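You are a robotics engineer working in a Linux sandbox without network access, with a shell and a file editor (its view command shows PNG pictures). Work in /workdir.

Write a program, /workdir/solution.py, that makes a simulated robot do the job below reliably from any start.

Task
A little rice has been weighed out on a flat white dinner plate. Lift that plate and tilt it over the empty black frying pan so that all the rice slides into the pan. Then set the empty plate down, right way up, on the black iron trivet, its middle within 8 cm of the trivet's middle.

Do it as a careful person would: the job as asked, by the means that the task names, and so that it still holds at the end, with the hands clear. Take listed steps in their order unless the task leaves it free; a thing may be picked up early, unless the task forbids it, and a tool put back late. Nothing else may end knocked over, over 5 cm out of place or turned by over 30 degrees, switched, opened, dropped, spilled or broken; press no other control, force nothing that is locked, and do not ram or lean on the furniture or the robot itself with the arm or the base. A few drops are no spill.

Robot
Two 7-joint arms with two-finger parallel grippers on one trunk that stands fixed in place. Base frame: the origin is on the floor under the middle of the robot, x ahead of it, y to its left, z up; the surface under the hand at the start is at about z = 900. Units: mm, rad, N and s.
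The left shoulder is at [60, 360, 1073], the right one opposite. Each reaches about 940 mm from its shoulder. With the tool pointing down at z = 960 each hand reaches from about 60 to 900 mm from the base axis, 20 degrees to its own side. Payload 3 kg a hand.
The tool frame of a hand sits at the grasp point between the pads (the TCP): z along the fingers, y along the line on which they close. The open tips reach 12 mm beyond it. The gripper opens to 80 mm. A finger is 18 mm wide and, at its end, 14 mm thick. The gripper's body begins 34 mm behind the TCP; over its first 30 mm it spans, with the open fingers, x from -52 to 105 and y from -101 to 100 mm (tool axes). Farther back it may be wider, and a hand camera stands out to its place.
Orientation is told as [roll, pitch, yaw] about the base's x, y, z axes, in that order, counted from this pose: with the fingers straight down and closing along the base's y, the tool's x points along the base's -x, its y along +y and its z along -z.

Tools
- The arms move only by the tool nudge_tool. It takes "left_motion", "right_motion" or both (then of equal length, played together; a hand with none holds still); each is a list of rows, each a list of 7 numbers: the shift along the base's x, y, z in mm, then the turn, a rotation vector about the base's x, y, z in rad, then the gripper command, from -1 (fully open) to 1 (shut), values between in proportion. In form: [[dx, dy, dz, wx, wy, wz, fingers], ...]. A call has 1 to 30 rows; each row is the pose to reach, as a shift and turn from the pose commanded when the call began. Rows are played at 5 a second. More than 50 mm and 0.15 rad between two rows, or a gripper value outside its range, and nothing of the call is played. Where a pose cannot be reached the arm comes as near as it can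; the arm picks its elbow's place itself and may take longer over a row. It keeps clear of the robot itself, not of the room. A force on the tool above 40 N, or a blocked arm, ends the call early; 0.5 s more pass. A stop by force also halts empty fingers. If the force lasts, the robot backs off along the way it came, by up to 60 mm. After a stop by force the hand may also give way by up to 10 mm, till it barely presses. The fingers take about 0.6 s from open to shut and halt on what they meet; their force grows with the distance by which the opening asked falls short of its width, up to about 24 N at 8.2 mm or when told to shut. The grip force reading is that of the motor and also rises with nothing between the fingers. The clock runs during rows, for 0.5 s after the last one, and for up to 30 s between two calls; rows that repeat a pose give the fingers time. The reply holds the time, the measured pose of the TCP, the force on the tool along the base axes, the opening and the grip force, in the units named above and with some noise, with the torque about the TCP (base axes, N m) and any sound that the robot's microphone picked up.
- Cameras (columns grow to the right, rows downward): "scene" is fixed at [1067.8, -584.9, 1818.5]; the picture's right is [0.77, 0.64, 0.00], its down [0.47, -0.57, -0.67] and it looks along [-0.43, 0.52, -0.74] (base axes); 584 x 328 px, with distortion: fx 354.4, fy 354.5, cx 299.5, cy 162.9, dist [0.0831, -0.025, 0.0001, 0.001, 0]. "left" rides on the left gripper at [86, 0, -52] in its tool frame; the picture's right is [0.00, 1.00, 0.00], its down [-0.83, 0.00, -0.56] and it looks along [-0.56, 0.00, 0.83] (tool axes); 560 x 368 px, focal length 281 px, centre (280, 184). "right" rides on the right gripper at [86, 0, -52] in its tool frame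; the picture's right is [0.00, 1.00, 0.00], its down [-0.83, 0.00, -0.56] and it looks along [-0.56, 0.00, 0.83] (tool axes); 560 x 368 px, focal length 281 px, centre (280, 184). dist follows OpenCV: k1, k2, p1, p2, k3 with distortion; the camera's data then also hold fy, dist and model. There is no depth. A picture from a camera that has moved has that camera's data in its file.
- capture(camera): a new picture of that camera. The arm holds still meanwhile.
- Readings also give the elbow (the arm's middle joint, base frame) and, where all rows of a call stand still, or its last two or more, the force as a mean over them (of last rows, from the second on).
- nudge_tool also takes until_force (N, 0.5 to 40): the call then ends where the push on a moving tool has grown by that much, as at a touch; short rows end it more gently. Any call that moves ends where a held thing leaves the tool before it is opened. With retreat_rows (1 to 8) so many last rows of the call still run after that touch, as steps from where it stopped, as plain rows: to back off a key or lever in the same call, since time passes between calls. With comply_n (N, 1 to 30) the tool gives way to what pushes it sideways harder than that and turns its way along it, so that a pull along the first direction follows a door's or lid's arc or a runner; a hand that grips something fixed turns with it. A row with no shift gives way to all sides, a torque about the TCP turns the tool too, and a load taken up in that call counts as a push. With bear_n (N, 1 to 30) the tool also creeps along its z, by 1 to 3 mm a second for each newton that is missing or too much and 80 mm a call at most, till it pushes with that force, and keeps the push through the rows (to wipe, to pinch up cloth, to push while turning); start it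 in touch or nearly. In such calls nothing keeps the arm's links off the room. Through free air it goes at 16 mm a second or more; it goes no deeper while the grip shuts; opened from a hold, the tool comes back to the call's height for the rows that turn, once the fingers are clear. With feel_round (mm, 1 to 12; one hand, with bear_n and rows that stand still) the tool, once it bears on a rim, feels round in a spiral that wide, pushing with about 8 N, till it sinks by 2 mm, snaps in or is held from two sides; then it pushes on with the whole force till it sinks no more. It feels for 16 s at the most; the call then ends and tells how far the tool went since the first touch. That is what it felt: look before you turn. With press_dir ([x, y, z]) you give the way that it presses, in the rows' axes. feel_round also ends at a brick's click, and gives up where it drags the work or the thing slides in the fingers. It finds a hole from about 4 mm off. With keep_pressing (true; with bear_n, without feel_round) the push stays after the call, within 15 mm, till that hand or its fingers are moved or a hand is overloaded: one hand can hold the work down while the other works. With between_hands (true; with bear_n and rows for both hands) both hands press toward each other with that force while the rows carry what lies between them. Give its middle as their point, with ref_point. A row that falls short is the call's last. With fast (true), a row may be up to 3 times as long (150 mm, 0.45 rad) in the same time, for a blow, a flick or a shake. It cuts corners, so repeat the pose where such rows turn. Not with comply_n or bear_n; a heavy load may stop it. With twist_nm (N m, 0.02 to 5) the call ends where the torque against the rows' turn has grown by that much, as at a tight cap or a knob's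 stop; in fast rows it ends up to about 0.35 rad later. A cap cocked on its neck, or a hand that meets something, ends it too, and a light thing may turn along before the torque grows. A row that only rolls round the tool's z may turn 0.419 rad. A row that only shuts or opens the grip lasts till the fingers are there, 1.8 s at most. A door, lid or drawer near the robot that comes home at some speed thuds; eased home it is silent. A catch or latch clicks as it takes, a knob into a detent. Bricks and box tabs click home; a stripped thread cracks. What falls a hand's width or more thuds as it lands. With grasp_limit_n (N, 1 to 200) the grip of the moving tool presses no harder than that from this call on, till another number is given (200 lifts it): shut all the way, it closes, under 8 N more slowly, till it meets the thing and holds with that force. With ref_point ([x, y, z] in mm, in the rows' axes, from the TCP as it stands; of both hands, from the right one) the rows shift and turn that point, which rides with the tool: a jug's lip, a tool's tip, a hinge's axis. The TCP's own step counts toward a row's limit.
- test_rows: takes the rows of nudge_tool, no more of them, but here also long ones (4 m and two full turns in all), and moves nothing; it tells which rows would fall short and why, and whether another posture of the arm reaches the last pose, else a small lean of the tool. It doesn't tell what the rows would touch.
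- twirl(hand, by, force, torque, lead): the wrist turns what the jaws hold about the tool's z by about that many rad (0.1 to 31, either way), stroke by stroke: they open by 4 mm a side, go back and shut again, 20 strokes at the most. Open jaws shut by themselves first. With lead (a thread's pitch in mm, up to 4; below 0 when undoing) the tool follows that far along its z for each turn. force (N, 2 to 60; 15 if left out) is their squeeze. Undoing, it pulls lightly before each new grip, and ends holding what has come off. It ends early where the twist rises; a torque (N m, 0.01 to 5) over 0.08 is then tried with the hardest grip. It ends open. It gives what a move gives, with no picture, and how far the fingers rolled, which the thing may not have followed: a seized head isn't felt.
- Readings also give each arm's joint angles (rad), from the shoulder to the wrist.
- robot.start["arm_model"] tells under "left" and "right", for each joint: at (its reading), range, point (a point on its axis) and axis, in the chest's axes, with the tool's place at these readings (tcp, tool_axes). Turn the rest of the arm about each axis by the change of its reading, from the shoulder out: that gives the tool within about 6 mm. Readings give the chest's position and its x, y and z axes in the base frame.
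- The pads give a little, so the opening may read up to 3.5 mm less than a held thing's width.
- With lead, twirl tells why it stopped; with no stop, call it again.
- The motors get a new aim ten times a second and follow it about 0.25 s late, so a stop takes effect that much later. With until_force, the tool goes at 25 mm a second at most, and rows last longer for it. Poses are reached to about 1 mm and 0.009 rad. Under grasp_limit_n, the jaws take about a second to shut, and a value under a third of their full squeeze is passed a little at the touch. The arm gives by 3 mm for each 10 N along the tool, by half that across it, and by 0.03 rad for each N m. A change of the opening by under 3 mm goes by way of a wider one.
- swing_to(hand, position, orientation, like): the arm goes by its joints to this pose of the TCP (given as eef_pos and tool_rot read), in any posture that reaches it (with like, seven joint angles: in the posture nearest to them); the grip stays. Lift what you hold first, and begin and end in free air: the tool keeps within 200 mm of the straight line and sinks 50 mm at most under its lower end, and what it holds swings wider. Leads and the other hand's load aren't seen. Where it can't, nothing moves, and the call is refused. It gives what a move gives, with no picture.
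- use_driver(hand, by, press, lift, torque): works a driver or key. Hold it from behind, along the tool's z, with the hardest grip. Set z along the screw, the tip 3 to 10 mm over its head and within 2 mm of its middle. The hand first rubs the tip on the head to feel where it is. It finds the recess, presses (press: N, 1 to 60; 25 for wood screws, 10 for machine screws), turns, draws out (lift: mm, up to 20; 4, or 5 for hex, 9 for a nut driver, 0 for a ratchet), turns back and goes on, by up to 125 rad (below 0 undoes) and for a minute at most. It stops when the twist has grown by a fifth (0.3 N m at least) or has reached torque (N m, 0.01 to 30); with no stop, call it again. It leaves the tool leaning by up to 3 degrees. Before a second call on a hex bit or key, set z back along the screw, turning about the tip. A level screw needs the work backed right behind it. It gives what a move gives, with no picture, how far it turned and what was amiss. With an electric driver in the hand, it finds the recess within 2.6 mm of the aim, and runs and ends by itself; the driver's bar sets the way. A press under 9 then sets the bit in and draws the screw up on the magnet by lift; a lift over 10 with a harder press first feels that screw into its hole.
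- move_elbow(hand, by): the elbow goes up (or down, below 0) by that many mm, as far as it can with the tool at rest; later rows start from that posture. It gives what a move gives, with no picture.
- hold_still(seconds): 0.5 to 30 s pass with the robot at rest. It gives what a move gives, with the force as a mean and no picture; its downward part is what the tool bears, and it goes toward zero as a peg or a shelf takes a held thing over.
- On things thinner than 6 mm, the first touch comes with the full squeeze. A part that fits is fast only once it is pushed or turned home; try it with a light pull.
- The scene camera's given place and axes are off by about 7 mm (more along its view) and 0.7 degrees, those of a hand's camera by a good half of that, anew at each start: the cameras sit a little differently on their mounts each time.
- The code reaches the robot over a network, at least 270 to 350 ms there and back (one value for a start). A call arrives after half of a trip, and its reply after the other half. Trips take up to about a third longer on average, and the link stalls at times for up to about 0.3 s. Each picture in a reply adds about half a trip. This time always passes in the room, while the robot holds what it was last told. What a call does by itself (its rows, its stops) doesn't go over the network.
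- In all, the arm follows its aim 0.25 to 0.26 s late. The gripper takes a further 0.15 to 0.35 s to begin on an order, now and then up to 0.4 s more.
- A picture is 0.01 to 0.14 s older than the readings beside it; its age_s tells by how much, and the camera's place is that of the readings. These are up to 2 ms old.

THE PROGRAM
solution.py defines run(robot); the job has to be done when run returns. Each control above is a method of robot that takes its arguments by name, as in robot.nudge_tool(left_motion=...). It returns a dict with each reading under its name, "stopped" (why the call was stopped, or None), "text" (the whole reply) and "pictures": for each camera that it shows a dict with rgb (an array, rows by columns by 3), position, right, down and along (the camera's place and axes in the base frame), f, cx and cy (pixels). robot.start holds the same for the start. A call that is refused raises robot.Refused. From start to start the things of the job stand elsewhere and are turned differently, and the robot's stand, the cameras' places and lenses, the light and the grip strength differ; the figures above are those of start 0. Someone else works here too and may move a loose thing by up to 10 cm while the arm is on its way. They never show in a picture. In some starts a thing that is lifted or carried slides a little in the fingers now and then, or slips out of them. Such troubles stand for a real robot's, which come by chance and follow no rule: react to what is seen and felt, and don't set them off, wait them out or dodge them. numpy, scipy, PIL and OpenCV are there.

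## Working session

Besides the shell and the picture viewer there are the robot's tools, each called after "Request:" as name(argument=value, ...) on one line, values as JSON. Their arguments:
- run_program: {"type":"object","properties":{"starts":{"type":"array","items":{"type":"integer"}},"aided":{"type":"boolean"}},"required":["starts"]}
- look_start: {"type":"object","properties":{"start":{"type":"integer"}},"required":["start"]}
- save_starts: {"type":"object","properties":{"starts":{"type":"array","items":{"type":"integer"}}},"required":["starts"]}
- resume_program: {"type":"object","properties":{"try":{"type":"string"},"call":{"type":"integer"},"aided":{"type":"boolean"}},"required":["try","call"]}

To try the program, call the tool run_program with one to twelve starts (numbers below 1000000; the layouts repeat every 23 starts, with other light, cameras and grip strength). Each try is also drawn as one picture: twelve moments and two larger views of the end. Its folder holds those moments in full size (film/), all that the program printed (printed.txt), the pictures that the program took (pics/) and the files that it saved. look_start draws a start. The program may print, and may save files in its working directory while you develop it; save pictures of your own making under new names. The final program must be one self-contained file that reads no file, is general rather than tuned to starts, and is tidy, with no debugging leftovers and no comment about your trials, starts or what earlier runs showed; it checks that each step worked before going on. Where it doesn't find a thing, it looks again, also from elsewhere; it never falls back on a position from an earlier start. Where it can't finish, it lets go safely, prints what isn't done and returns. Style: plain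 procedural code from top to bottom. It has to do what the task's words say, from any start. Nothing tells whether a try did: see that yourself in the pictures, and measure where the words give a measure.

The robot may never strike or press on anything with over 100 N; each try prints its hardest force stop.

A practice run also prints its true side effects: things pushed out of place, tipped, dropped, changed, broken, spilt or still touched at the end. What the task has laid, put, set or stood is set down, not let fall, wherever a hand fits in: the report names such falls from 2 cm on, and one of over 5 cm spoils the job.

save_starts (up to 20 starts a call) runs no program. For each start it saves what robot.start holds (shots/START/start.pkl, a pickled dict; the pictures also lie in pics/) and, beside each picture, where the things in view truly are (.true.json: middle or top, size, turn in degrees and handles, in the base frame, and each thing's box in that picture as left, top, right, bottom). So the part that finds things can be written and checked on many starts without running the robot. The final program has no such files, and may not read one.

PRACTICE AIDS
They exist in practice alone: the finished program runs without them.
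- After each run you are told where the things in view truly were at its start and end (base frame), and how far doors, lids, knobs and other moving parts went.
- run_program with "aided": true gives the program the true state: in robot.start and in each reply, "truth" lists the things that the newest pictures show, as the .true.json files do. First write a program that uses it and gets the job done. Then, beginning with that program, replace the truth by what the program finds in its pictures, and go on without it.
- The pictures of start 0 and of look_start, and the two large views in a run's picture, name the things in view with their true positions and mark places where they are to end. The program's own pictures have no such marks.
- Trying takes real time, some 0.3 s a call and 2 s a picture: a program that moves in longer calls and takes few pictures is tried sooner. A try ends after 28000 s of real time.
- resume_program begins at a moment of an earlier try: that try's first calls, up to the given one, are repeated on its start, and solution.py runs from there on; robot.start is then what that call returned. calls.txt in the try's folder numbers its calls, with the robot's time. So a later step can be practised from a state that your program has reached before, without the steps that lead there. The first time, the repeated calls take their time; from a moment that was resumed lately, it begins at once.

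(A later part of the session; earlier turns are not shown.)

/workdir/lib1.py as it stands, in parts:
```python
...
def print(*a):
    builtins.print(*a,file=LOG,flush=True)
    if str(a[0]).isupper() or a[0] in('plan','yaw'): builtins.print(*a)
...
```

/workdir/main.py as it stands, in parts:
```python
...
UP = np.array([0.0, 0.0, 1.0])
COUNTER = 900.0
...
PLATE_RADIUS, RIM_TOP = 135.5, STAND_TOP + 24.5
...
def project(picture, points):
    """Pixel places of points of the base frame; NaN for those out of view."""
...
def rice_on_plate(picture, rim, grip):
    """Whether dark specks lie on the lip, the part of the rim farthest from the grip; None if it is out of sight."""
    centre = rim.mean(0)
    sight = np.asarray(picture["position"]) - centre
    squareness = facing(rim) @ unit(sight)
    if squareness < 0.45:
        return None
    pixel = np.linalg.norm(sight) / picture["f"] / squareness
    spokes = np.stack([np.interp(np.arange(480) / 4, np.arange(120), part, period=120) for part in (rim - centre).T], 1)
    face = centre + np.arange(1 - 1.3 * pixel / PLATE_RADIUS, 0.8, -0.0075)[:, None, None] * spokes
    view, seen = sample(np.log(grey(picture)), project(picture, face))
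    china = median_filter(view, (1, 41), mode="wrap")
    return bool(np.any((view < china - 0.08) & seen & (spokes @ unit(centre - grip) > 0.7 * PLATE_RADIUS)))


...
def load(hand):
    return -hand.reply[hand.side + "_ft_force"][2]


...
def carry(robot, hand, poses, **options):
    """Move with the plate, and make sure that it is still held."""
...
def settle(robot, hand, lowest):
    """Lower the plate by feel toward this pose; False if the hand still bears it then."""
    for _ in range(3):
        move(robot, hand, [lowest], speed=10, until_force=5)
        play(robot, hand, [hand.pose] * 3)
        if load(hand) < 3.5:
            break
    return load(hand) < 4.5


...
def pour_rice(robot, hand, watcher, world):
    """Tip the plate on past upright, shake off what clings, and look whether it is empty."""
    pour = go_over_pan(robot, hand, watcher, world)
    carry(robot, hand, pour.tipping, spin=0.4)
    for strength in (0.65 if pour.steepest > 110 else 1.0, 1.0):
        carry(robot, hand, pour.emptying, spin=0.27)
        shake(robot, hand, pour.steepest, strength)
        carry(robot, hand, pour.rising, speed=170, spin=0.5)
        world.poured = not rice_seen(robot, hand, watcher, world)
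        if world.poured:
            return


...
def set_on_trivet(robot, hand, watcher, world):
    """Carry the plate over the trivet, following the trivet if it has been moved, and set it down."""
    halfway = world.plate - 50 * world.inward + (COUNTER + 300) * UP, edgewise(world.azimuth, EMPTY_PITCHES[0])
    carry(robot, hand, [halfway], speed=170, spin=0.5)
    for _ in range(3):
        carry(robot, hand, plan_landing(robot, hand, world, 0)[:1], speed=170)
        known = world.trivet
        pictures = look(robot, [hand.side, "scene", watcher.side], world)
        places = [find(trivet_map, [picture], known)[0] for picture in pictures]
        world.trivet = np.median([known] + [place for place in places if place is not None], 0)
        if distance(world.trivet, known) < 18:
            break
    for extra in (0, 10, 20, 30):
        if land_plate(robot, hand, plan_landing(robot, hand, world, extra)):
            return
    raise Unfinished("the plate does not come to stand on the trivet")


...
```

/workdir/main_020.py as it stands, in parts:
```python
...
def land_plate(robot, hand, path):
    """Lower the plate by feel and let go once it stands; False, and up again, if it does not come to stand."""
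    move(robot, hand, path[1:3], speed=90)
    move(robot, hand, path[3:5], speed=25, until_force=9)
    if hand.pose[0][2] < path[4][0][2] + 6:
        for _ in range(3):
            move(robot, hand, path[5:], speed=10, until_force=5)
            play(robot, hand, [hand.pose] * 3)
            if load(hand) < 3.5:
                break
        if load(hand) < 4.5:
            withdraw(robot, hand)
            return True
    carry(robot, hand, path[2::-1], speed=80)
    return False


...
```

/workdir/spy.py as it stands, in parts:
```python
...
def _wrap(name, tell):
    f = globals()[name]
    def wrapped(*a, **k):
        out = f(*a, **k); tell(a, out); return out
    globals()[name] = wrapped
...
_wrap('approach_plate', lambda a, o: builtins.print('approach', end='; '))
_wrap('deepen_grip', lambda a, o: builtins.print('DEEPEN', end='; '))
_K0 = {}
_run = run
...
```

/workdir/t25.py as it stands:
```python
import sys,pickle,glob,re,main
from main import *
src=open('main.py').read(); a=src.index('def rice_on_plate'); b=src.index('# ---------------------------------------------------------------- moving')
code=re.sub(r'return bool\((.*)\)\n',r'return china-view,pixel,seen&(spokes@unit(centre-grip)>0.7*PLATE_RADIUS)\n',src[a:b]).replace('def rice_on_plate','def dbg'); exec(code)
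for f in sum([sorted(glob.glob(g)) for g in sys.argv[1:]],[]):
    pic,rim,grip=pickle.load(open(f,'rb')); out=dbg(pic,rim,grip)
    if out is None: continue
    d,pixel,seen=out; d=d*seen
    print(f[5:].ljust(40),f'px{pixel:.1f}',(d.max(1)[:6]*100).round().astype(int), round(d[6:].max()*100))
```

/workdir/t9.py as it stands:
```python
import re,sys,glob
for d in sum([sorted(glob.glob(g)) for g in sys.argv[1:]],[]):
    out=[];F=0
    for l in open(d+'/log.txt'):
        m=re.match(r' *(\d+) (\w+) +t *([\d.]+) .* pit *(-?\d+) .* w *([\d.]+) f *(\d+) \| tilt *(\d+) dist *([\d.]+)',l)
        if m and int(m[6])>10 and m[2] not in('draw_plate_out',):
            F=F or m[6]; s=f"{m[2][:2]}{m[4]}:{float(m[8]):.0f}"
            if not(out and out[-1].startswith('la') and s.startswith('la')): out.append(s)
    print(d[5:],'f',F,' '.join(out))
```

```bash
cd /workdir && python3 - <<'EOF'
s=open('main.py').read()
def rep(a,b):
    global s
    assert s.count(a)==1,(a,s.count(a))
    s=s.replace(a,b)
rep("np.arange(1 - 1.3 * pixel / PLATE_RADIUS, 0.8, -0.0075)","np.arange(0.99 - 1.3 * pixel / PLATE_RADIUS, 0.8, -0.0075)")
rep("view < china - 0.08","view < china - 0.07")
rep("halfway = world.plate - 50 * world.inward + (COUNTER + 300) * UP","halfway = world.plate - 25 * world.inward + (COUNTER + 290) * UP")
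rep('''    for strength in (0.65 if pour.steepest > 110 else 1.0, 1.0):
        carry(robot, hand, pour.emptying, spin=0.27)
''','''    for strength in (0.65 if pour.steepest > 110 else 1.0, 1.0):
        carry(robot, hand, pour.emptying, spin=0.27)
''')
open('main.py','w').write(s)
t=open('spy.py').read()
t=t.replace("_wrap('deepen_grip', lambda a, o: builtins.print('DEEPEN', end='; '))\n","")
open('spy.py','w').write(t)
EOF
python3 t25.py 'runs/029_*/rice*.pkl' 'runs/033_*/rice*.pkl' 'runs/034_*/rice*.pkl' | cut -c1-80; cut -c1-200 runs/033_start149/log.txt | grep -v "find\|lying\|edge " | tail -24
```

```text
029_start120/rice_032_scene.pkl          px3.9 [2 1 2 2 2 2] 1
029_start122/rice_033_right.pkl          px2.1 [4 3 3 2 2 2] 2
029_start125/rice_029_right.pkl          px1.9 [4 2 1 1 1 1] 2
029_start126/rice_029_right.pkl          px2.1 [6 4 4 3 2 1] 1
029_start129/rice_029_right.pkl          px2.0 [9 6 4 4 5 4] 5
029_start129/rice_034_right.pkl          px2.0 [2 2 1 1 1 1] 1
029_start135/rice_031_right.pkl          px2.1 [16 13  9  6  5  4] 3
029_start135/rice_036_right.pkl          px2.1 [2 1 2 2 1 1] 1
033_start122/rice_034_right.pkl          px2.2 [5 5 4 3 2 2] 2
033_start125/rice_030_right.pkl          px1.9 [3 2 2 2 1 1] 1
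033_start140/rice_030_right.pkl          px2.0 [4 4 3 3 3 3] 2
033_start141/rice_030_right.pkl          px2.0 [2 1 1 1 1 1] 1
033_start142/rice_031_right.pkl          px2.0 [2 2 1 1 0 0] 4
033_start143/rice_033_scene.pkl          px3.5 [1 1 1 1 1 0] 1
033_start144/rice_030_right.pkl          px2.0 [3 2 1 2 2 1] 3
033_start145/rice_035_right.pkl          px2.1 [5 4 2 2 2 2] 2
033_start146/rice_036_right.pkl          px2.0 [4 3 2 1 1 1] 1
033_start147/rice_030_right.pkl          px2.0 [2 2 2 2 2 1] 1
033_start148/rice_030_right.pkl          px2.0 [2 1 1 1 0 1] 1
033_start149/rice_030_right.pkl          px2.0 [2 1 1 1 1 1] 1
034_start122/rice_034_right.pkl          px2.0 [3 2 2 1 1 1] 2
034_start122/rice_039_right.pkl          px2.0 [3 3 2 3 2 2] 3
034_start122/rice_088_right.pkl          px2.0 [6 5 4 2 2 2] 3
034_start122/rice_092_right.pkl          px2.0 [12 11  9  7  7  7] 6
034_start125/rice_030_right.pkl          px1.8 [5 5 5 4 4 4] 4
034_start129/rice_030_right.pkl          px1.8 [7 3 2 1 1 1] 2
034_start129/rice_034_right.pkl          px1.8 [5 2 1 1 2 1] 2
034_start141/rice_030_right.pkl          px1.9 [3 3 2 2 2 2] 2
034_start143/rice_033_scene.pkl          px3.3 [1 1 0 0 0 0] 1
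034_start146/rice_036_right.pkl          px1.9 [4 4 4 3 3 3] 3
 27 pour_rice        t 58.4 [ 341. -155. 1173.] pit 122 Fz -6.0 T 0.28 w 3.2 f 22 | tilt108 dist 109.9 side  3
 28 shake            t 60.9 [ 341. -156. 1173.] pit 122 Fz -7.0 T 0.28 w 3.1 f 21 | tilt108 dist 111.5 side  3
 29 pour_rice        t 65.1 [ 470.   17. 1182.] pit  58 Fz -6.6 T-0.34 w 3.1 f 21 | tilt 50 dist 111.8 side  3
      HELD (49, 113)
      RICE False
 31 set_on_trivet    t 70.1 [ 613.  213. 1199.] pit  52 Fz -6.0 T-0.44 w 4.0 f 21 | tilt 46 dist 112.1 side  3
 33 set_on_trivet    t 73.9 [ 861.  336. 1203.] pit  52 Fz -5.3 T-0.42 w 4.3 f 21 | tilt 47 dist 112.1 side  3
 38 land_plate       t 79.6 [ 803.  395. 1018.] pit   5 Fz -5.6 T-0.66 w 9.9 f 21 | tilt 17 dist 112.6 side  4
 39 land_plate       t 83.5 [789. 409. 948.] pit   6 Fz -3.6 T-0.32 w 4.2 f 21 | tilt  3 dist 114.2 side  3
 40 settle           t 85.7 [788. 408. 939.] pit   7 Fz -3.3 T-0.37 w 3.4 f 21 | tilt  0 dist 114.3 side  3 stopped in row 7 (left hand): the force on the tool changed by as much as was asked; the com
 41 settle           t 87.1 [788. 409. 939.] pit   7 Fz -4.5 T-0.39 w 3.4 f 21 | tilt  0 dist 113.7 side  3
 42 settle           t 88.6 [788. 409. 939.] pit   7 Fz -2.7 T-0.42 w 3.3 f 21 | tilt  0 dist 113.7 side  3 stopped in row 3 (left hand): the force on the tool changed by as much as was asked; the com
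 43 settle           t 90.0 [788. 409. 939.] pit   7 Fz -3.6 T-0.37 w 3.3 f 21 | tilt  0 dist 113.7 side  3
 44 settle           t 91.4 [788. 409. 939.] pit   7 Fz -3.2 T-0.37 w 3.3 f 21 | tilt  0 dist 113.7 side  3 stopped in row 3 (left hand): the force on the tool changed by as much as was asked; the com
 45 settle           t 92.8 [788. 409. 939.] pit   8 Fz -5.0 T-0.37 w 3.0 f 21 | tilt  0 dist 114.5 side  4
 46 land_plate       t 98.1 [ 863.  336. 1201.] pit  52 Fz -6.8 T-0.32 w 5.8 f 21 | tilt 54 dist 116.4 side  3
 48 land_plate       t102.0 [ 796.  401. 1019.] pit   6 Fz -5.2 T-0.59 w 9.9 f 21 | tilt 20 dist 116.9 side  3
 49 land_plate       t105.8 [782. 416. 948.] pit   8 Fz -4.4 T-0.37 w 3.5 f 21 | tilt  2 dist 118.4 side  3
 50 settle           t108.0 [782. 416. 940.] pit   8 Fz -3.7 T-0.28 w 2.2 f 21 | tilt  0 dist 118.7 side  4 stopped in row 7 (left hand): the force on the tool changed by as much as was asked; the com
 51 settle           t109.5 [783. 416. 940.] pit   8 Fz -3.4 T-0.30 w 2.2 f 21 | tilt  0 dist 118.6 side  4
 52 withdraw         t111.1 [783. 416. 940.] pit   8 Fz  0.4 T 0.02 w17.5 f  0 | tilt  0 dist 118.7 side  4
 53 withdraw         t113.3 [747. 450. 948.] pit   8 Fz  0.3 T 0.02 w17.5 f  0 | tilt  0 dist 169.1 side  3
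 55 withdraw         t115.7 [ 736.  460. 1049.] pit   8 Fz -1.2 T-0.01 w17.5 f  0 | tilt  0 dist 218.0 side  3
 56 plate_on_trivet  t118.5 [ 686.  382. 1190.] pit  45 Fz -0.4 T-0.01 w79.8 f  0 | tilt  0 dist 320.0 side-88
```

```bash
cd /workdir && python3 - <<'EOF'
s=open('main.py').read()
def rep(a,b):
    global s
    assert s.count(a)==1,(a,s.count(a))
    s=s.replace(a,b)
rep('''        if load(hand) < 3.5:
            break
    return load(hand) < 4.5
''','''        if load(hand) < 4.5:
            return True
    return False
''')
rep("view < china - 0.07","view < china - 0.075")
open('main.py','w').write(s)
EOF
cp main.py main_035.py; cat main.py spy.py > solution.py; python3 -c "import ast;ast.parse(open('solution.py').read())"; awk 'length>120' main.py; grep -h "^ *[0-9]* settle" runs/033_*/log.txt runs/034_*/log.txt runs/027*/log.txt | grep -v stopped | cut -c22-110 | head -60
```

```text
t 90.4 [834. 399. 939.] pit   7 Fz -2.2 T-0.39 w 3.1 f 22 | tilt  1 dist 117.6 side  2
t 93.0 [776. 394. 935.] pit   7 Fz -3.7 T-0.53 w 6.2 f 43 | tilt  1 dist 103.0 side  3
t 95.8 [776. 395. 935.] pit   8 Fz -3.6 T-0.52 w 6.2 f 43 | tilt  1 dist 102.7 side  3
t 98.7 [776. 395. 935.] pit   8 Fz -3.1 T-0.49 w 6.1 f 43 | tilt  1 dist 102.6 side  4
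t 88.5 [827. 463. 940.] pit   7 Fz -1.4 T-0.54 w 1.9 f 44 | tilt  1 dist 127.0 side -4
t 93.5 [806. 426. 936.] pit   8 Fz -3.0 T-0.47 w 5.1 f 25 | tilt  0 dist 104.9 side -2
t 93.0 [430. 399. 935.] pit   8 Fz -3.7 T-0.52 w 7.1 f 35 | tilt  0 dist 102.1 side -4
t 95.8 [430. 398. 935.] pit   8 Fz -4.1 T-0.54 w 7.1 f 35 | tilt  0 dist 102.1 side -4
t 98.8 [430. 397. 935.] pit   8 Fz -3.4 T-0.51 w 7.1 f 35 | tilt  0 dist 102.0 side -5
t 92.8 [844. 454. 935.] pit   7 Fz -2.9 T-0.44 w 6.9 f 29 | tilt  1 dist 103.7 side  3
t 96.3 [819. 384. 938.] pit   7 Fz -3.3 T-0.43 w 3.2 f 25 | tilt  0 dist 110.3 side  1
t102.2 [844. 496. 940.] pit   7 Fz -4.0 T-0.40 w 2.8 f 20 | tilt  0 dist 117.8 side  0
t105.2 [844. 496. 940.] pit   7 Fz -3.6 T-0.37 w 2.8 f 20 | tilt  0 dist 118.5 side  1
t108.1 [844. 496. 940.] pit   7 Fz -2.5 T-0.38 w 2.8 f 20 | tilt  0 dist 117.8 side  0
t 87.7 [820. 448. 935.] pit   8 Fz -2.5 T-0.54 w 6.7 f 44 | tilt  1 dist 102.2 side -5
t 90.4 [850. 394. 938.] pit   7 Fz -2.6 T-0.59 w 2.7 f 36 | tilt  1 dist 113.0 side -1
t 87.1 [788. 409. 939.] pit   7 Fz -4.5 T-0.39 w 3.4 f 21 | tilt  0 dist 113.7 side  3
t 90.0 [788. 409. 939.] pit   7 Fz -3.6 T-0.37 w 3.3 f 21 | tilt  0 dist 113.7 side  3
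t 92.8 [788. 409. 939.] pit   8 Fz -5.0 T-0.37 w 3.0 f 21 | tilt  0 dist 114.5 side  4
t109.5 [783. 416. 940.] pit   8 Fz -3.4 T-0.30 w 2.2 f 21 | tilt  0 dist 118.6 side  4
t205.0 [820. 383. 940.] pit   7 Fz -0.4 T-0.34 w 2.9 f 21 | tilt  0 dist 120.3 side  7
t 90.2 [834. 399. 939.] pit   8 Fz -0.7 T-0.30 w 3.3 f 21 | tilt  0 dist 115.9 side  2
t108.1 [796. 413. 933.] pit   7 Fz -3.8 T-0.46 w 6.5 f 44 | tilt  3 dist 101.6 side  1
t111.2 [796. 413. 931.] pit   8 Fz -3.1 T-0.45 w 6.1 f 44 | tilt  5 dist 101.9 side  1
t 88.7 [827. 464. 939.] pit   7 Fz -2.7 T-0.50 w 2.2 f 44 | tilt  1 dist 116.5 side  4
t 88.4 [430. 399. 934.] pit   8 Fz -3.6 T-0.51 w 6.6 f 35 | tilt  2 dist 101.2 side -5
t 91.3 [430. 398. 934.] pit   8 Fz -3.2 T-0.53 w 6.6 f 35 | tilt  2 dist 101.1 side -5
t120.2 [842. 499. 938.] pit   8 Fz  0.8 T-0.21 w 3.5 f 20 | tilt  0 dist 109.9 side  2
t 86.6 [440. 378. 936.] pit   7 Fz -4.1 T-0.60 w 5.5 f 28 | tilt  0 dist 104.2 side  3
t 89.4 [440. 378. 936.] pit   8 Fz -3.7 T-0.53 w 5.5 f 28 | tilt  0 dist 104.2 side  3
t 92.3 [440. 378. 936.] pit   8 Fz -3.7 T-0.48 w 5.4 f 28 | tilt  0 dist 104.2 side  3
t 88.0 [843. 470. 929.] pit   8 Fz -5.9 T-0.57 w 5.9 f 45 | tilt  7 dist 102.1 side  8
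t 89.5 [843. 470. 929.] pit   8 Fz -4.3 T-0.52 w 6.1 f 45 | tilt  6 dist 102.0 side  8
t 90.6 [843. 470. 929.] pit   8 Fz -4.5 T-0.43 w 6.0 f 45 | tilt  7 dist 102.0 side  8
t 92.0 [843. 470. 929.] pit   8 Fz -2.9 T-0.47 w 6.0 f 45 | tilt  7 dist 102.0 side  8
t163.2 [814. 386. 938.] pit   7 Fz -4.5 T-0.37 w 3.4 f 21 | tilt  0 dist 111.6 side -2
t166.1 [814. 386. 938.] pit   7 Fz -3.5 T-0.38 w 3.4 f 21 | tilt  0 dist 111.7 side -2
t168.9 [815. 386. 938.] pit   8 Fz -2.9 T-0.38 w 3.1 f 21 | tilt  0 dist 111.6 side -2
t 88.4 [853. 497. 938.] pit   7 Fz -4.5 T-0.38 w 3.1 f 22 | tilt  0 dist 112.8 side -2
t 91.4 [853. 497. 938.] pit   8 Fz -3.7 T-0.38 w 3.1 f 23 | tilt  0 dist 113.1 side -1
t 94.4 [853. 497. 938.] pit   8 Fz -2.6 T-0.38 w 3.2 f 22 | tilt  0 dist 113.2 side -1
t 89.0 [824. 448. 934.] pit   8 Fz -3.7 T-0.52 w 6.8 f 28 | tilt  2 dist 101.2 side  3
t 92.0 [824. 448. 934.] pit   8 Fz -3.9 T-0.54 w 6.8 f 28 | tilt  2 dist 101.6 side  3
t 95.0 [824. 448. 934.] pit   8 Fz -3.3 T-0.52 w 6.8 f 28 | tilt  2 dist 101.7 side  3
t125.5 [635. 239. 940.] pit   4 Fz -3.1 T-0.39 w 3.8 f 20 | tilt  0 dist 121.3 side  4
t 84.5 [783. 406. 938.] pit   8 Fz -3.0 T-0.52 w 3.4 f 27 | tilt  0 dist 110.9 side -3
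t 91.5 [805. 373. 937.] pit   8 Fz -3.1 T-0.57 w 3.4 f 37 | tilt  1 dist 107.4 side  0
t 86.5 [776. 395. 938.] pit   8 Fz -0.6 T-0.49 w 3.4 f 28 | tilt  0 dist 110.2 side -1
t106.6 [793. 412. 941.] pit   7 Fz -2.1 T-0.56 w 1.5 f 44 | tilt  1 dist 126.7 side -1
t 90.8 [789. 423. 934.] pit   8 Fz -3.0 T-0.45 w 6.7 f 38 | tilt  1 dist 102.4 side -3
t 86.0 [880. 416. 935.] pit   7 Fz -3.5 T-0.52 w 6.0 f 35 | tilt  1 dist 103.7 side  1
t 88.9 [880. 416. 936.] pit   8 Fz -3.1 T-0.49 w 5.9 f 35 | tilt  0 dist 103.7 side  1
```

Request:
run_program(starts=[150,151,152,153,154,155,156,157,158,159,160,161], aided=true)

```text
start 150: the program ran to its end; ended at 103 s after 47 calls; force stops 0; side effects: none; picture: runs/035_start150/film.png
truly, at the start (base frame, mm): dinner plate middle [663.0, 44.0, 930.0], turned -135.0 degrees; frying pan middle [394.0, -274.0, 943.0], turned -130.0 degrees; trivet top [878.0, 294.0, 918.0], turned 126.0 degrees; kitchen scale middle [651.0, 57.0, 909.0], turned -135.0 degrees; trivet middle [878.0, 294.0, 909.0], turned 126.0 degrees
truly, at the end (base frame, mm): dinner plate middle [883.0, 292.0, 930.0], turned -133.0 degrees; frying pan middle [394.0, -274.0, 943.0], turned -130.0 degrees; trivet top [878.0, 294.0, 918.0], turned 126.0 degrees; trivet middle [878.0, 294.0, 909.0], turned 126.0 degrees; kitchen scale middle [651.0, 57.0, 909.0], turned -135.0 degrees
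truly, parts that move: kitchen scale tare button slides from 0 (shut) to 2 (open) mm: -0 at the start, -0 to -0 on the way, -0 at the end; left crockery cupboard door turns from 0 (shut) to 108 (open) degrees: 0 at the start, 0 to 0 on the way, 0 at the end
approach; pour 122; rice False; Done.

start 151: the program ran to its end; ended at 99 s after 47 calls; force stops 0; side effects: none; picture: runs/035_start151/film.png
truly, at the start (base frame, mm): dinner plate middle [663.0, 115.0, 930.0], turned -135.0 degrees; frying pan middle [446.0, -290.0, 943.0], turned -62.0 degrees; trivet top [857.0, 311.0, 918.0], turned -19.0 degrees; kitchen scale middle [651.0, 127.0, 909.0], turned -135.0 degrees; chilli middle [785.0, -106.0, 939.0], turned 25.0 degrees
truly, at the end (base frame, mm): dinner plate middle [863.0, 316.0, 930.0], turned -127.0 degrees; frying pan middle [446.0, -290.0, 943.0], turned -62.0 degrees; trivet top [857.0, 311.0, 918.0], turned -19.0 degrees; trivet middle [857.0, 311.0, 909.0], turned -19.0 degrees; kitchen scale tare button middle [551.0, 149.0, 919.0], slid to -0.0 (shut 0.0, open 2.0); kitchen scale middle [651.0, 127.0, 909.0], turned -135.0 degrees
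truly, parts that move: kitchen scale tare button slides from 0 (shut) to 2 (open) mm: -0 at the start, -0 to -0 on the way, -0 at the end; left crockery cupboard door turns from 0 (shut) to 108 (open) degrees: 0 at the start, 0 to 0 on the way, 0 at the end
approach; pour 122; rice False; Done.

start 152: the program ran to its end; ended at 103 s after 49 calls; force stops 0; side effects: none; picture: runs/035_start152/film.png
truly, at the start (base frame, mm): dinner plate middle [663.0, 115.0, 930.0], turned -135.0 degrees; frying pan middle [502.0, -247.0, 943.0], turned -33.0 degrees; trivet top [897.0, 322.0, 918.0], turned -145.0 degrees
truly, at the end (base frame, mm): dinner plate middle [887.0, 332.0, 930.0], turned -134.0 degrees; frying pan middle [502.0, -247.0, 943.0], turned -33.0 degrees; trivet top [897.0, 322.0, 918.0], turned -145.0 degrees; trivet middle [897.0, 322.0, 909.0], turned -145.0 degrees; kitchen scale middle [651.0, 127.0, 909.0], turned -135.0 degrees
truly, parts that move: left crockery cupboard door turns from 0 (shut) to 108 (open) degrees: 0 at the start, 0 to 0 on the way, 0 at the end
approach; pour 122; rice False; Done.

start 153: the program ran to its end; ended at 115 s after 52 calls; force stops 0; side effects: none; picture: runs/035_start153/film.png
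truly, at the start (base frame, mm): dinner plate middle [663.0, 115.0, 930.0], turned -135.0 degrees; frying pan middle [365.0, -182.0, 943.0], turned -127.0 degrees; trivet top [894.0, 328.0, 918.0], turned -19.0 degrees; chilli middle [785.0, -106.0, 939.0], turned 25.0 degrees; kitchen scale middle [651.0, 127.0, 909.0], turned -135.0 degrees
truly, at the end (base frame, mm): dinner plate middle [869.0, 354.0, 930.0], turned -135.0 degrees; frying pan middle [365.0, -182.0, 943.0], turned -127.0 degrees; trivet top [894.0, 328.0, 918.0], turned -19.0 degrees; trivet middle [894.0, 328.0, 909.0], turned -19.0 degrees; kitchen scale middle [651.0, 127.0, 909.0], turned -135.0 degrees
truly, parts that move: kitchen scale tare button slides from 0 (shut) to 2 (open) mm: -0 at the start, -0 to -0 on the way, -0 at the end; left crockery cupboard door turns from 0 (shut) to 108 (open) degrees: 0 at the start, 0 to 0 on the way, 0 at the end
approach; pour 122; rice True; rice False; Done.

start 154: the program ran to its end; ended at 100 s after 50 calls; force stops 0; side effects: none; picture: runs/035_start154/film.png
truly, at the start (base frame, mm): dinner plate middle [734.0, 115.0, 930.0], turned -135.0 degrees; frying pan middle [614.0, -246.0, 943.0], turned -45.0 degrees; trivet top [973.0, 331.0, 918.0], turned 55.0 degrees; chilli middle [856.0, -106.0, 939.0], turned 25.0 degrees
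truly, at the end (base frame, mm): dinner plate middle [945.0, 353.0, 930.0], turned -135.0 degrees; frying pan middle [614.0, -246.0, 943.0], turned -45.0 degrees; trivet top [973.0, 331.0, 918.0], turned 55.0 degrees; trivet middle [973.0, 331.0, 909.0], turned 55.0 degrees; kitchen scale middle [721.0, 127.0, 909.0], turned -135.0 degrees
truly, parts that move: kitchen scale tare button slides from 0 (shut) to 2 (open) mm: -0 at the start, -0 to -0 on the way, -0 at the end; left crockery cupboard door turns from 0 (shut) to 108 (open) degrees: 0 at the start, 0 to 0 on the way, 0 at the end
approach; pour 122; rice False; Done.

start 155: the program ran to its end; ended at 103 s after 47 calls; force stops 0; side effects: none; picture: runs/035_start155/film.png
truly, at the start (base frame, mm): dinner plate middle [699.0, 79.0, 930.0], turned -135.0 degrees; frying pan middle [578.0, -281.0, 943.0], turned -45.0 degrees; trivet top [924.0, 275.0, 918.0], turned -30.0 degrees; chilli middle [820.0, -141.0, 939.0], turned 25.0 degrees
truly, at the end (base frame, mm): dinner plate middle [895.0, 298.0, 930.0], turned -137.0 degrees; frying pan middle [578.0, -281.0, 943.0], turned -45.0 degrees; trivet top [924.0, 275.0, 918.0], turned -30.0 degrees; trivet middle [924.0, 275.0, 909.0], turned -30.0 degrees; kitchen scale middle [686.0, 92.0, 909.0], turned -135.0 degrees
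truly, parts that move: kitchen scale tare button slides from 0 (shut) to 2 (open) mm: -0 at the start, -0 to -0 on the way, -0 at the end; left crockery cupboard door turns from 0 (shut) to 108 (open) degrees: 0 at the start, 0 to 0 on the way, 0 at the end
approach; pour 122; rice False; Done.

start 156: the program ran to its end; ended at 100 s after 47 calls; force stops 0; side effects: none; picture: runs/035_start156/film.png
truly, at the start (base frame, mm): dinner plate middle [699.0, 79.0, 930.0], turned -135.0 degrees; frying pan middle [404.0, -230.0, 943.0], turned -139.0 degrees; trivet top [910.0, 272.0, 918.0], turned 56.0 degrees; kitchen scale tare button middle [586.0, 114.0, 919.0], slid to -0.0 (shut 0.0, open 2.0); kitchen scale middle [686.0, 92.0, 909.0], turned -135.0 degrees
truly, at the end (base frame, mm): dinner plate middle [905.0, 274.0, 930.0], turned -136.0 degrees; frying pan middle [404.0, -230.0, 943.0], turned -139.0 degrees; trivet top [910.0, 272.0, 918.0], turned 56.0 degrees; trivet middle [910.0, 272.0, 909.0], turned 56.0 degrees; kitchen scale middle [686.0, 92.0, 909.0], turned -135.0 degrees
truly, parts that move: kitchen scale tare button slides from 0 (shut) to 2 (open) mm: -0 at the start, -0 to -0 on the way, -0 at the end; left crockery cupboard door turns from 0 (shut) to 108 (open) degrees: 0 at the start, 0 to 0 on the way, 0 at the end
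approach; pour 122; rice False; Done.

start 157: the program ran to its end; ended at 96 s after 47 calls; force stops 0; side effects: none; picture: runs/035_start157/film.png
truly, at the start (base frame, mm): dinner plate middle [663.0, 115.0, 930.0], turned -135.0 degrees; frying pan middle [543.0, -246.0, 943.0], turned -45.0 degrees; trivet top [858.0, 366.0, 918.0], turned 97.0 degrees; kitchen scale middle [651.0, 127.0, 909.0], turned -135.0 degrees
truly, at the end (base frame, mm): dinner plate middle [870.0, 357.0, 930.0], turned -136.0 degrees; frying pan middle [543.0, -246.0, 943.0], turned -45.0 degrees; trivet top [858.0, 366.0, 918.0], turned 97.0 degrees; trivet middle [858.0, 366.0, 909.0], turned 97.0 degrees; kitchen scale middle [651.0, 127.0, 909.0], turned -135.0 degrees
truly, parts that move: kitchen scale tare button slides from 0 (shut) to 2 (open) mm: -0 at the start, -0 to -0 on the way, -0 at the end; left crockery cupboard door turns from 0 (shut) to 108 (open) degrees: 0 at the start, 0 to 0 on the way, 0 at the end
approach; pour 122; rice False; Done.

start 158: the program ran to its end; ended at 116 s after 54 calls; force stops 0; side effects: none; picture: runs/035_start158/film.png
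truly, at the start (base frame, mm): dinner plate middle [699.0, 79.0, 930.0], turned -135.0 degrees; frying pan middle [522.0, -348.0, 943.0], turned -43.0 degrees; trivet top [866.0, 301.0, 918.0], turned -60.0 degrees; kitchen scale middle [686.0, 92.0, 909.0], turned -135.0 degrees
truly, at the end (base frame, mm): dinner plate middle [862.0, 307.0, 930.0], turned -135.0 degrees; frying pan middle [522.0, -348.0, 943.0], turned -43.0 degrees; trivet top [866.0, 301.0, 918.0], turned -59.0 degrees; trivet middle [866.0, 301.0, 909.0], turned -59.0 degrees; kitchen scale tare button middle [586.0, 114.0, 919.0], slid to -0.0 (shut 0.0, open 2.0); kitchen scale middle [686.0, 92.0, 909.0], turned -135.0 degrees
truly, parts that move: kitchen scale tare button slides from 0 (shut) to 2 (open) mm: -0 at the start, -0 to -0 on the way, -0 at the end; left crockery cupboard door turns from 0 (shut) to 108 (open) degrees: 0 at the start, 0 to 0 on the way, 0 at the end
approach; pour 122; rice True; rice False; Done.

start 159: the program ran to its end; ended at 102 s after 53 calls; force stops 0; side effects: none; picture: runs/035_start159/film.png
truly, at the start (base frame, mm): dinner plate middle [734.0, 115.0, 930.0], turned -135.0 degrees; frying pan middle [543.0, -247.0, 943.0], turned -31.0 degrees; trivet top [984.0, 356.0, 918.0], turned 159.0 degrees; kitchen scale tare button middle [622.0, 149.0, 919.0], slid to -0.0 (shut 0.0, open 2.0); chilli middle [856.0, -106.0, 939.0], turned 25.0 degrees
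truly, at the end (base frame, mm): dinner plate middle [977.0, 355.0, 930.0], turned -136.0 degrees; frying pan middle [543.0, -247.0, 943.0], turned -31.0 degrees; trivet top [984.0, 356.0, 918.0], turned 159.0 degrees; trivet middle [984.0, 356.0, 909.0], turned 159.0 degrees; kitchen scale middle [721.0, 127.0, 909.0], turned -135.0 degrees
truly, parts that move: kitchen scale tare button slides from 0 (shut) to 2 (open) mm: -0 at the start, -0 to -0 on the way, -0 at the end; left crockery cupboard door turns from 0 (shut) to 108 (open) degrees: 0 at the start, 0 to 0 on the way, 0 at the end
approach; pour 122; rice False; Done.

start 160: the program ran to its end; ended at 98 s after 51 calls; force stops 0; side effects: none; picture: runs/035_start160/film.png
truly, at the start (base frame, mm): dinner plate middle [734.0, 115.0, 930.0], turned -135.0 degrees; frying pan middle [566.0, -234.0, 943.0], turned -57.0 degrees; trivet top [955.0, 349.0, 918.0], turned 99.0 degrees
truly, at the end (base frame, mm): dinner plate middle [955.0, 345.0, 930.0], turned -135.0 degrees; frying pan middle [566.0, -234.0, 943.0], turned -57.0 degrees; trivet top [955.0, 349.0, 918.0], turned 99.0 degrees; trivet middle [955.0, 349.0, 909.0], turned 99.0 degrees; kitchen scale middle [721.0, 127.0, 909.0], turned -135.0 degrees
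truly, parts that move: kitchen scale tare button slides from 0 (shut) to 2 (open) mm: -0 at the start, -0 to -0 on the way, -0 at the end; left crockery cupboard door turns from 0 (shut) to 108 (open) degrees: 0 at the start, 0 to 0 on the way, 0 at the end
approach; pour 122; rice False; Done.

start 161: the program ran to its end; ended at 97 s after 47 calls; force stops 0; side effects: none; picture: runs/035_start161/film.png
truly, at the start (base frame, mm): dinner plate middle [663.0, 115.0, 930.0], turned -135.0 degrees; frying pan middle [543.0, -246.0, 943.0], turned -45.0 degrees; trivet top [870.0, 347.0, 918.0], turned 92.0 degrees; chilli middle [785.0, -106.0, 939.0], turned 25.0 degrees; kitchen scale middle [651.0, 127.0, 909.0], turned -135.0 degrees
truly, at the end (base frame, mm): dinner plate middle [874.0, 336.0, 930.0], turned -134.0 degrees; frying pan middle [543.0, -246.0, 943.0], turned -45.0 degrees; trivet top [870.0, 347.0, 918.0], turned 92.0 degrees; trivet middle [870.0, 347.0, 909.0], turned 92.0 degrees; kitchen scale middle [651.0, 127.0, 909.0], turned -135.0 degrees
truly, parts that move: kitchen scale tare button slides from 0 (shut) to 2 (open) mm: -0 at the start, -0 to -0 on the way, -0 at the end; left crockery cupboard door turns from 0 (shut) to 108 (open) degrees: 0 at the start, 0 to 0 on the way, 0 at the end
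approach; pour 122; rice False; Done.
```

```bash
cd /workdir && python3 t9.py 'runs/035_*'; python3 t25.py 'runs/035_*/rice*.pkl' | cut -c1-80; python3 t12.py 'runs/035_*'; grep -h MOVED runs/03[345]_*/log.txt; cat t12.py
```

```text
035_start150 f 25 gr4:101 ta-3:101 ta-6:102 go-6:103 go-6:104 po45:107 po122:107 po122:107 sh122:107 po58:108 se52:108 se52:108 la5:109 se8:110 se8:110
035_start151 f 28 gr4:101 ta-3:100 ta-6:101 go-6:102 go-6:101 po45:101 po121:106 po121:106 sh122:106 po58:107 se52:107 se52:107 la5:108 se7:108 se7:108
035_start152 f 24 gr4:102 ta-3:108 ta-6:108 go-6:108 go-6:108 po45:110 po122:111 po122:111 sh122:110 po58:111 se52:111 se52:111 la5:112 se7:113 se7:113 se7:113 se7:113
035_start153 f 29 gr4:100 ta-3:99 ta-6:99 go-6:100 go-6:101 po45:100 po122:100 po122:101 sh122:100 po58:102 po122:102 po122:101 sh122:102 po58:103 se52:103 se52:103 la5:104 se7:104 se7:104
035_start154 f 30 gr4:100 ta-3:100 ta-6:100 go-6:100 go-6:100 po45:100 po122:101 po122:101 sh122:100 po58:101 se52:102 se25:102 la5:102 se7:102 se7:102
035_start155 f 30 gr4:101 ta-3:101 ta-6:101 go-6:106 go-6:109 po45:109 po122:109 po122:109 sh122:109 po58:110 se52:110 se52:110 la5:110 se7:111 se7:111
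035_start156 f 21 gr4:100 ta-3:108 ta-6:109 go-6:109 go-6:109 po45:110 po122:111 po122:111 sh122:113 po58:113 se52:114 se52:114 la5:114 se8:115 se8:115
035_start157 f 21 gr4:102 ta-3:107 ta-5:107 go-5:108 go-5:107 po45:109 po122:109 po122:109 sh122:112 po58:118 se52:118 se52:118 la5:120 se7:121 se7:121
035_start158 f 31 gr4:101 ta-3:100 ta-6:101 go-6:100 go-6:101 po45:101 po114:101 po122:101 sh122:101 po58:102 po119:102 po122:102 sh122:102 po58:103 se52:102 se52:103 la5:104 se7:103 se7:103
035_start159 f 26 gr4:102 ta-3:107 ta-6:109 go-6:108 go-6:109 po45:110 po122:110 po122:110 sh122:110 po58:114 se52:113 se25:113 la5:114 se8:116 se8:116 se8:116 se8:116
035_start160 f 28 gr4:100 ta-3:100 ta-6:100 go-6:100 go-6:100 po45:101 po122:101 po122:101 sh122:101 po58:102 se52:103 se25:102 la5:102 se7:106 se7:106
035_start161 f 32 gr4:102 ta-3:108 ta-6:107 go-6:108 go-6:108 po45:108 po121:113 po122:112 sh122:112 po58:125 se52:125 se52:125 la5:125 se7:126 se7:126
035_start150/rice_030_right.pkl          px2.0 [5 4 2 3 3 5] 6
035_start151/rice_030_right.pkl          px2.1 [2 1 1 1 1 1] 1
035_start152/rice_030_right.pkl          px2.0 [2 1 1 1 1 0] 1
035_start153/rice_030_right.pkl          px2.0 [3 6 8 9 4 2] 1
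035_start153/rice_035_right.pkl          px2.0 [3 1 1 2 2 3] 6
035_start154/rice_030_right.pkl          px2.0 [2 1 1 1 1 1] 1
035_start155/rice_030_right.pkl          px2.0 [3 2 1 1 1 1] 2
035_start156/rice_030_right.pkl          px2.0 [3 2 2 2 2 2] 2
035_start157/rice_030_right.pkl          px2.0 [1 2 1 1 1 1] 1
035_start158/rice_032_right.pkl          px2.0 [9 8 8 7 5 2] 1
035_start158/rice_037_right.pkl          px2.0 [3 2 1 1 1 1] 5
035_start159/rice_030_right.pkl          px2.1 [3 2 2 2 2 2] 2
035_start160/rice_030_right.pkl          px2.0 [4 4 3 2 2 2] 2
035_start161/rice_030_right.pkl          px2.0 [3 2 1 1 1 1] 2
import sys,glob,re,dev,numpy as np
from PIL import Image,ImageDraw
tiles=[]
for d in sum([sorted(glob.glob(g)) for g in sys.argv[1:]],[]):
    pics=sorted(p for p in glob.glob(d+'/pics/*.png') if 'scene' not in p)
    last=pics[-1]; side=last.split('_')[-1]
    other=[p for p in pics if not p.endswith(side)][-1]
    T=Image.new('RGB',(900,296))
    for k,p in enumerate((last,other)): T.paste(Image.open(p).convert('RGB').resize((450,296),Image.LANCZOS),(450*k,0))
    ImageDraw.Draw(T).text((3,3),d[5:],fill='yellow'); tiles.append(T)
W=Image.new('RGB',(1800,296*((len(tiles)+1)//2)))
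for j,T in enumerate(tiles): W.paste(T,(900*(j%2),296*(j//2)))
W.save('m1.png')
```

View /workdir/m1.png

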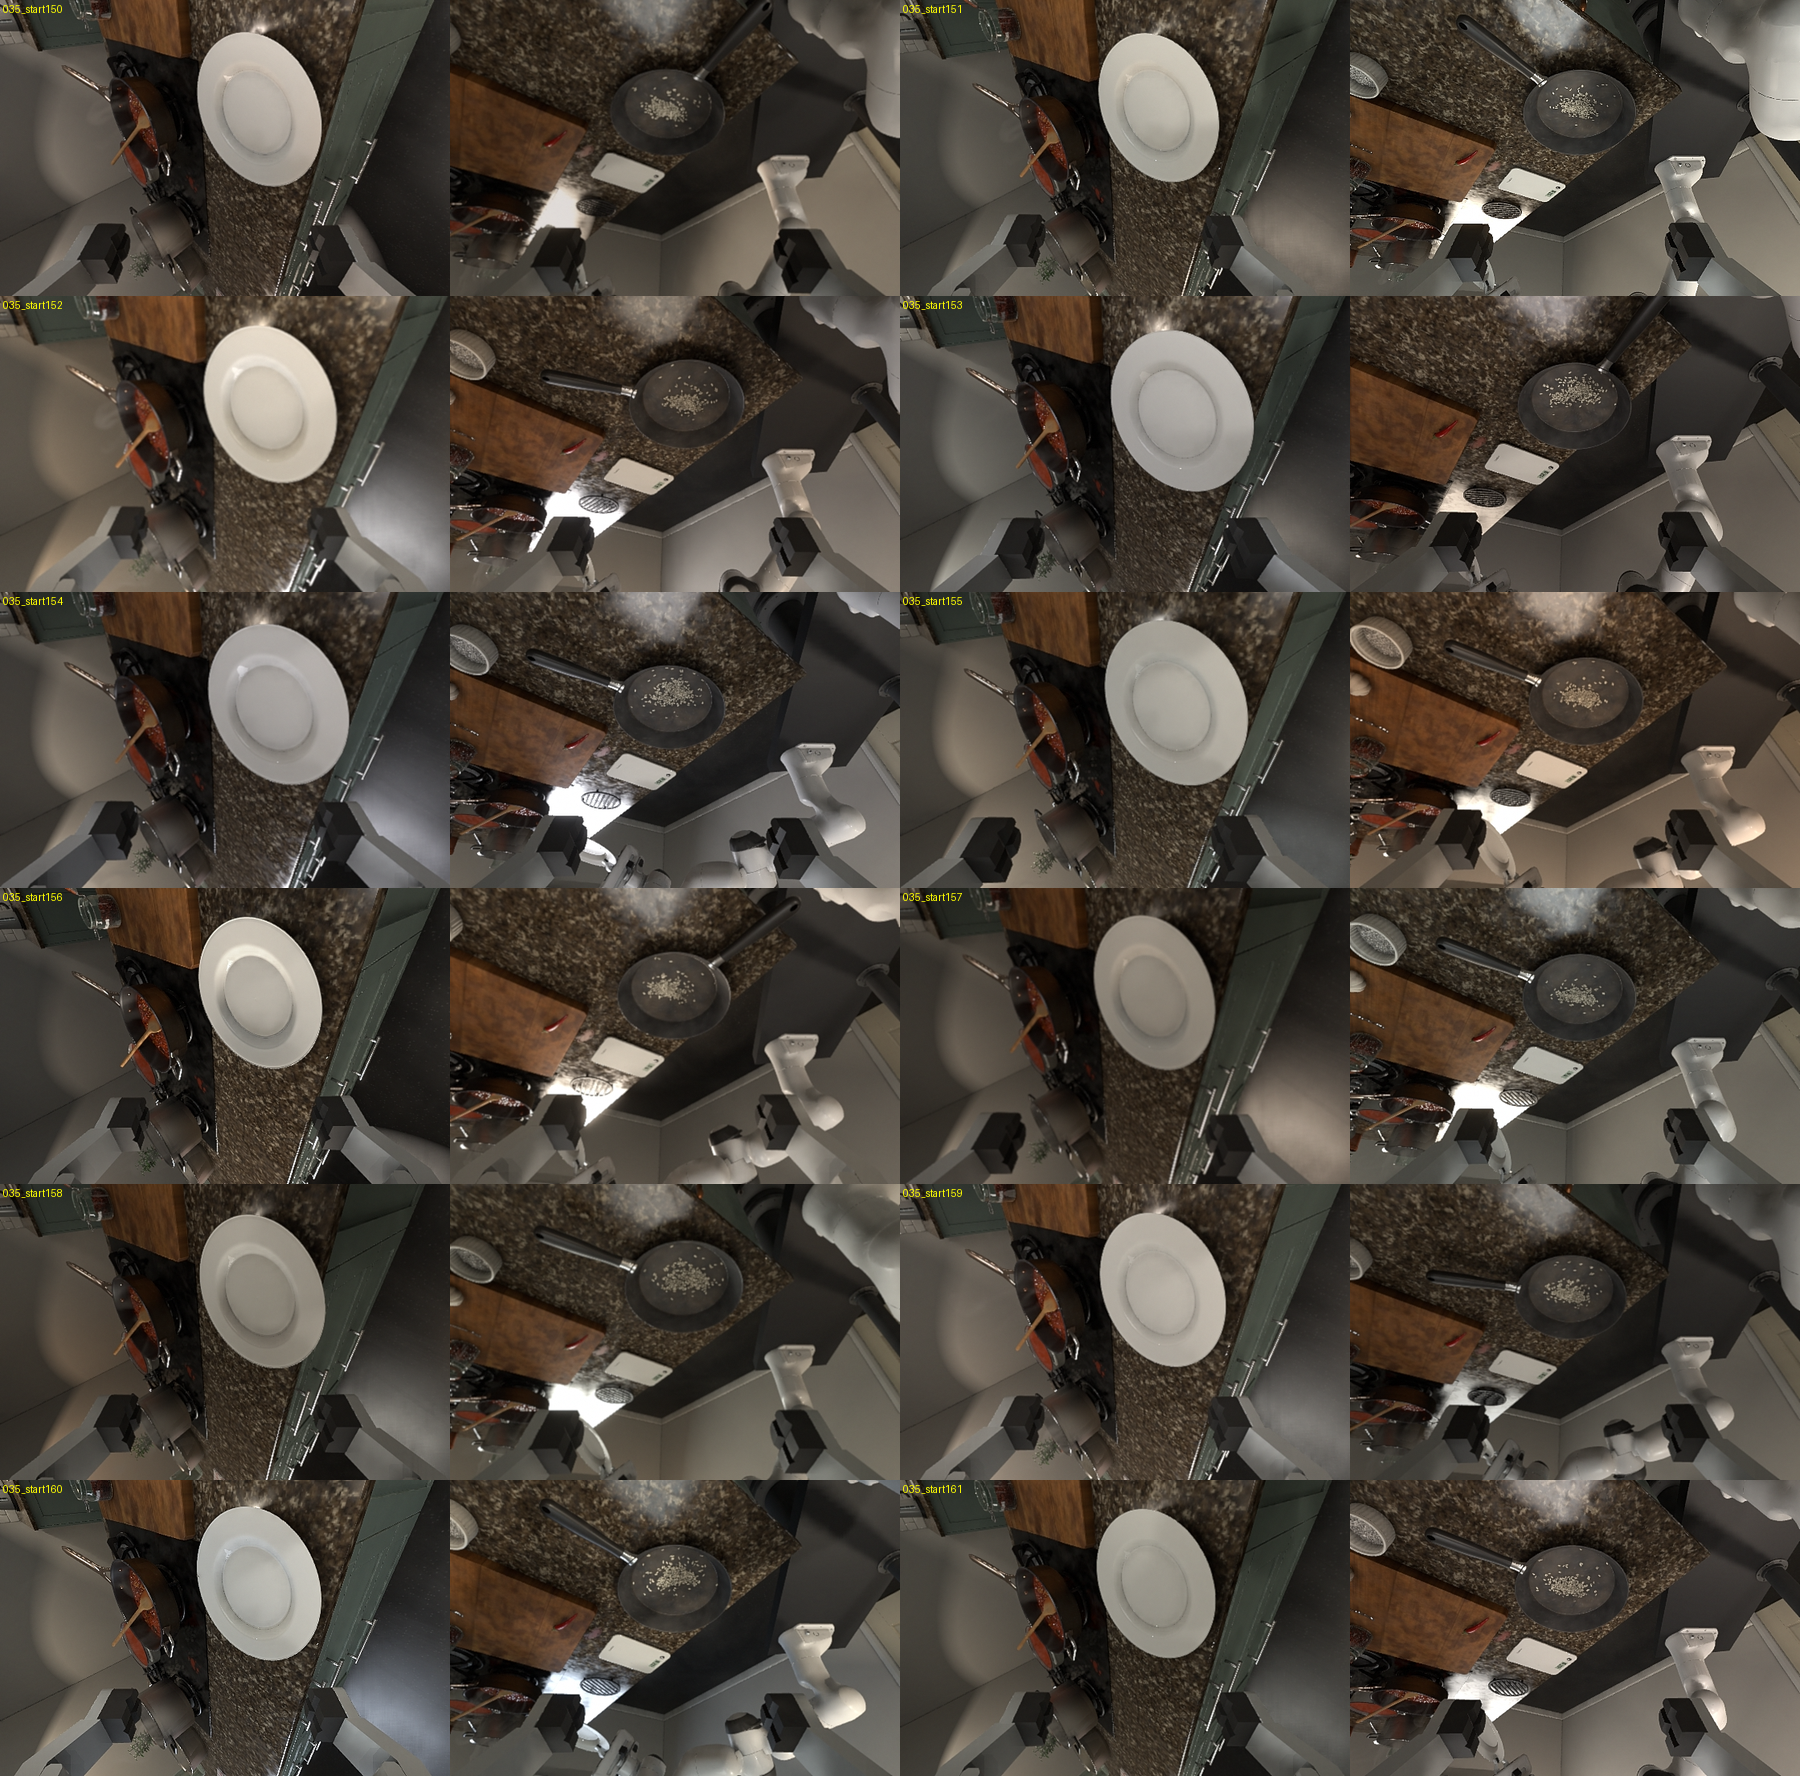

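```bash
cd /workdir && cat > t26.py <<'EOF'
import sys,glob,numpy as np,pickle,dev
from PIL import Image,ImageDraw
from main import *
tiles=[]
for d in sys.argv[1:]:
    for f in sorted(glob.glob(d+'/rice*.pkl')):
        pic,rim,grip=pickle.load(open(f,'rb')); c=project(pic,rim.mean(0)); S=int(145*pic['f']/np.linalg.norm(rim.mean(0)-pic['position'])); x,y=c.astype(int)
        a=np.asarray(Image.fromarray(pic['rgb']).crop((x-S,y-S,x+S,y+S)).resize((560,560),Image.BICUBIC),float)
        m=np.median(a[200:360,200:360]); im=Image.fromarray(((a/m-0.65)*2*200).clip(0,255).astype('uint8')); ImageDraw.Draw(im).text((3,3),f,fill='yellow'); tiles.append(im)
    last=sorted(p for p in glob.glob(d+'/pics/*.png') if 'scene' not in p)[-1]
    a=np.asarray(Image.open(last).convert('RGB').crop((220,25,450,255)).resize((560,560),Image.BICUBIC),float)
    m=np.median(a[200:360,200:360]); im=Image.fromarray(((a/m-0.65)*2*200).clip(0,255).astype('uint8')); ImageDraw.Draw(im).text((3,3),last,fill='yellow'); tiles.append(im)
W=Image.new('RGB',(560*3,560*((len(tiles)+2)//3)))
for j,T in enumerate(tiles): W.paste(T,(560*(j%3),560*(j//3)))
W.save('m0.png')
EOF
python3 t26.py runs/035_start153 runs/035_start158 runs/035_start150
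```

```text
(no output)
```

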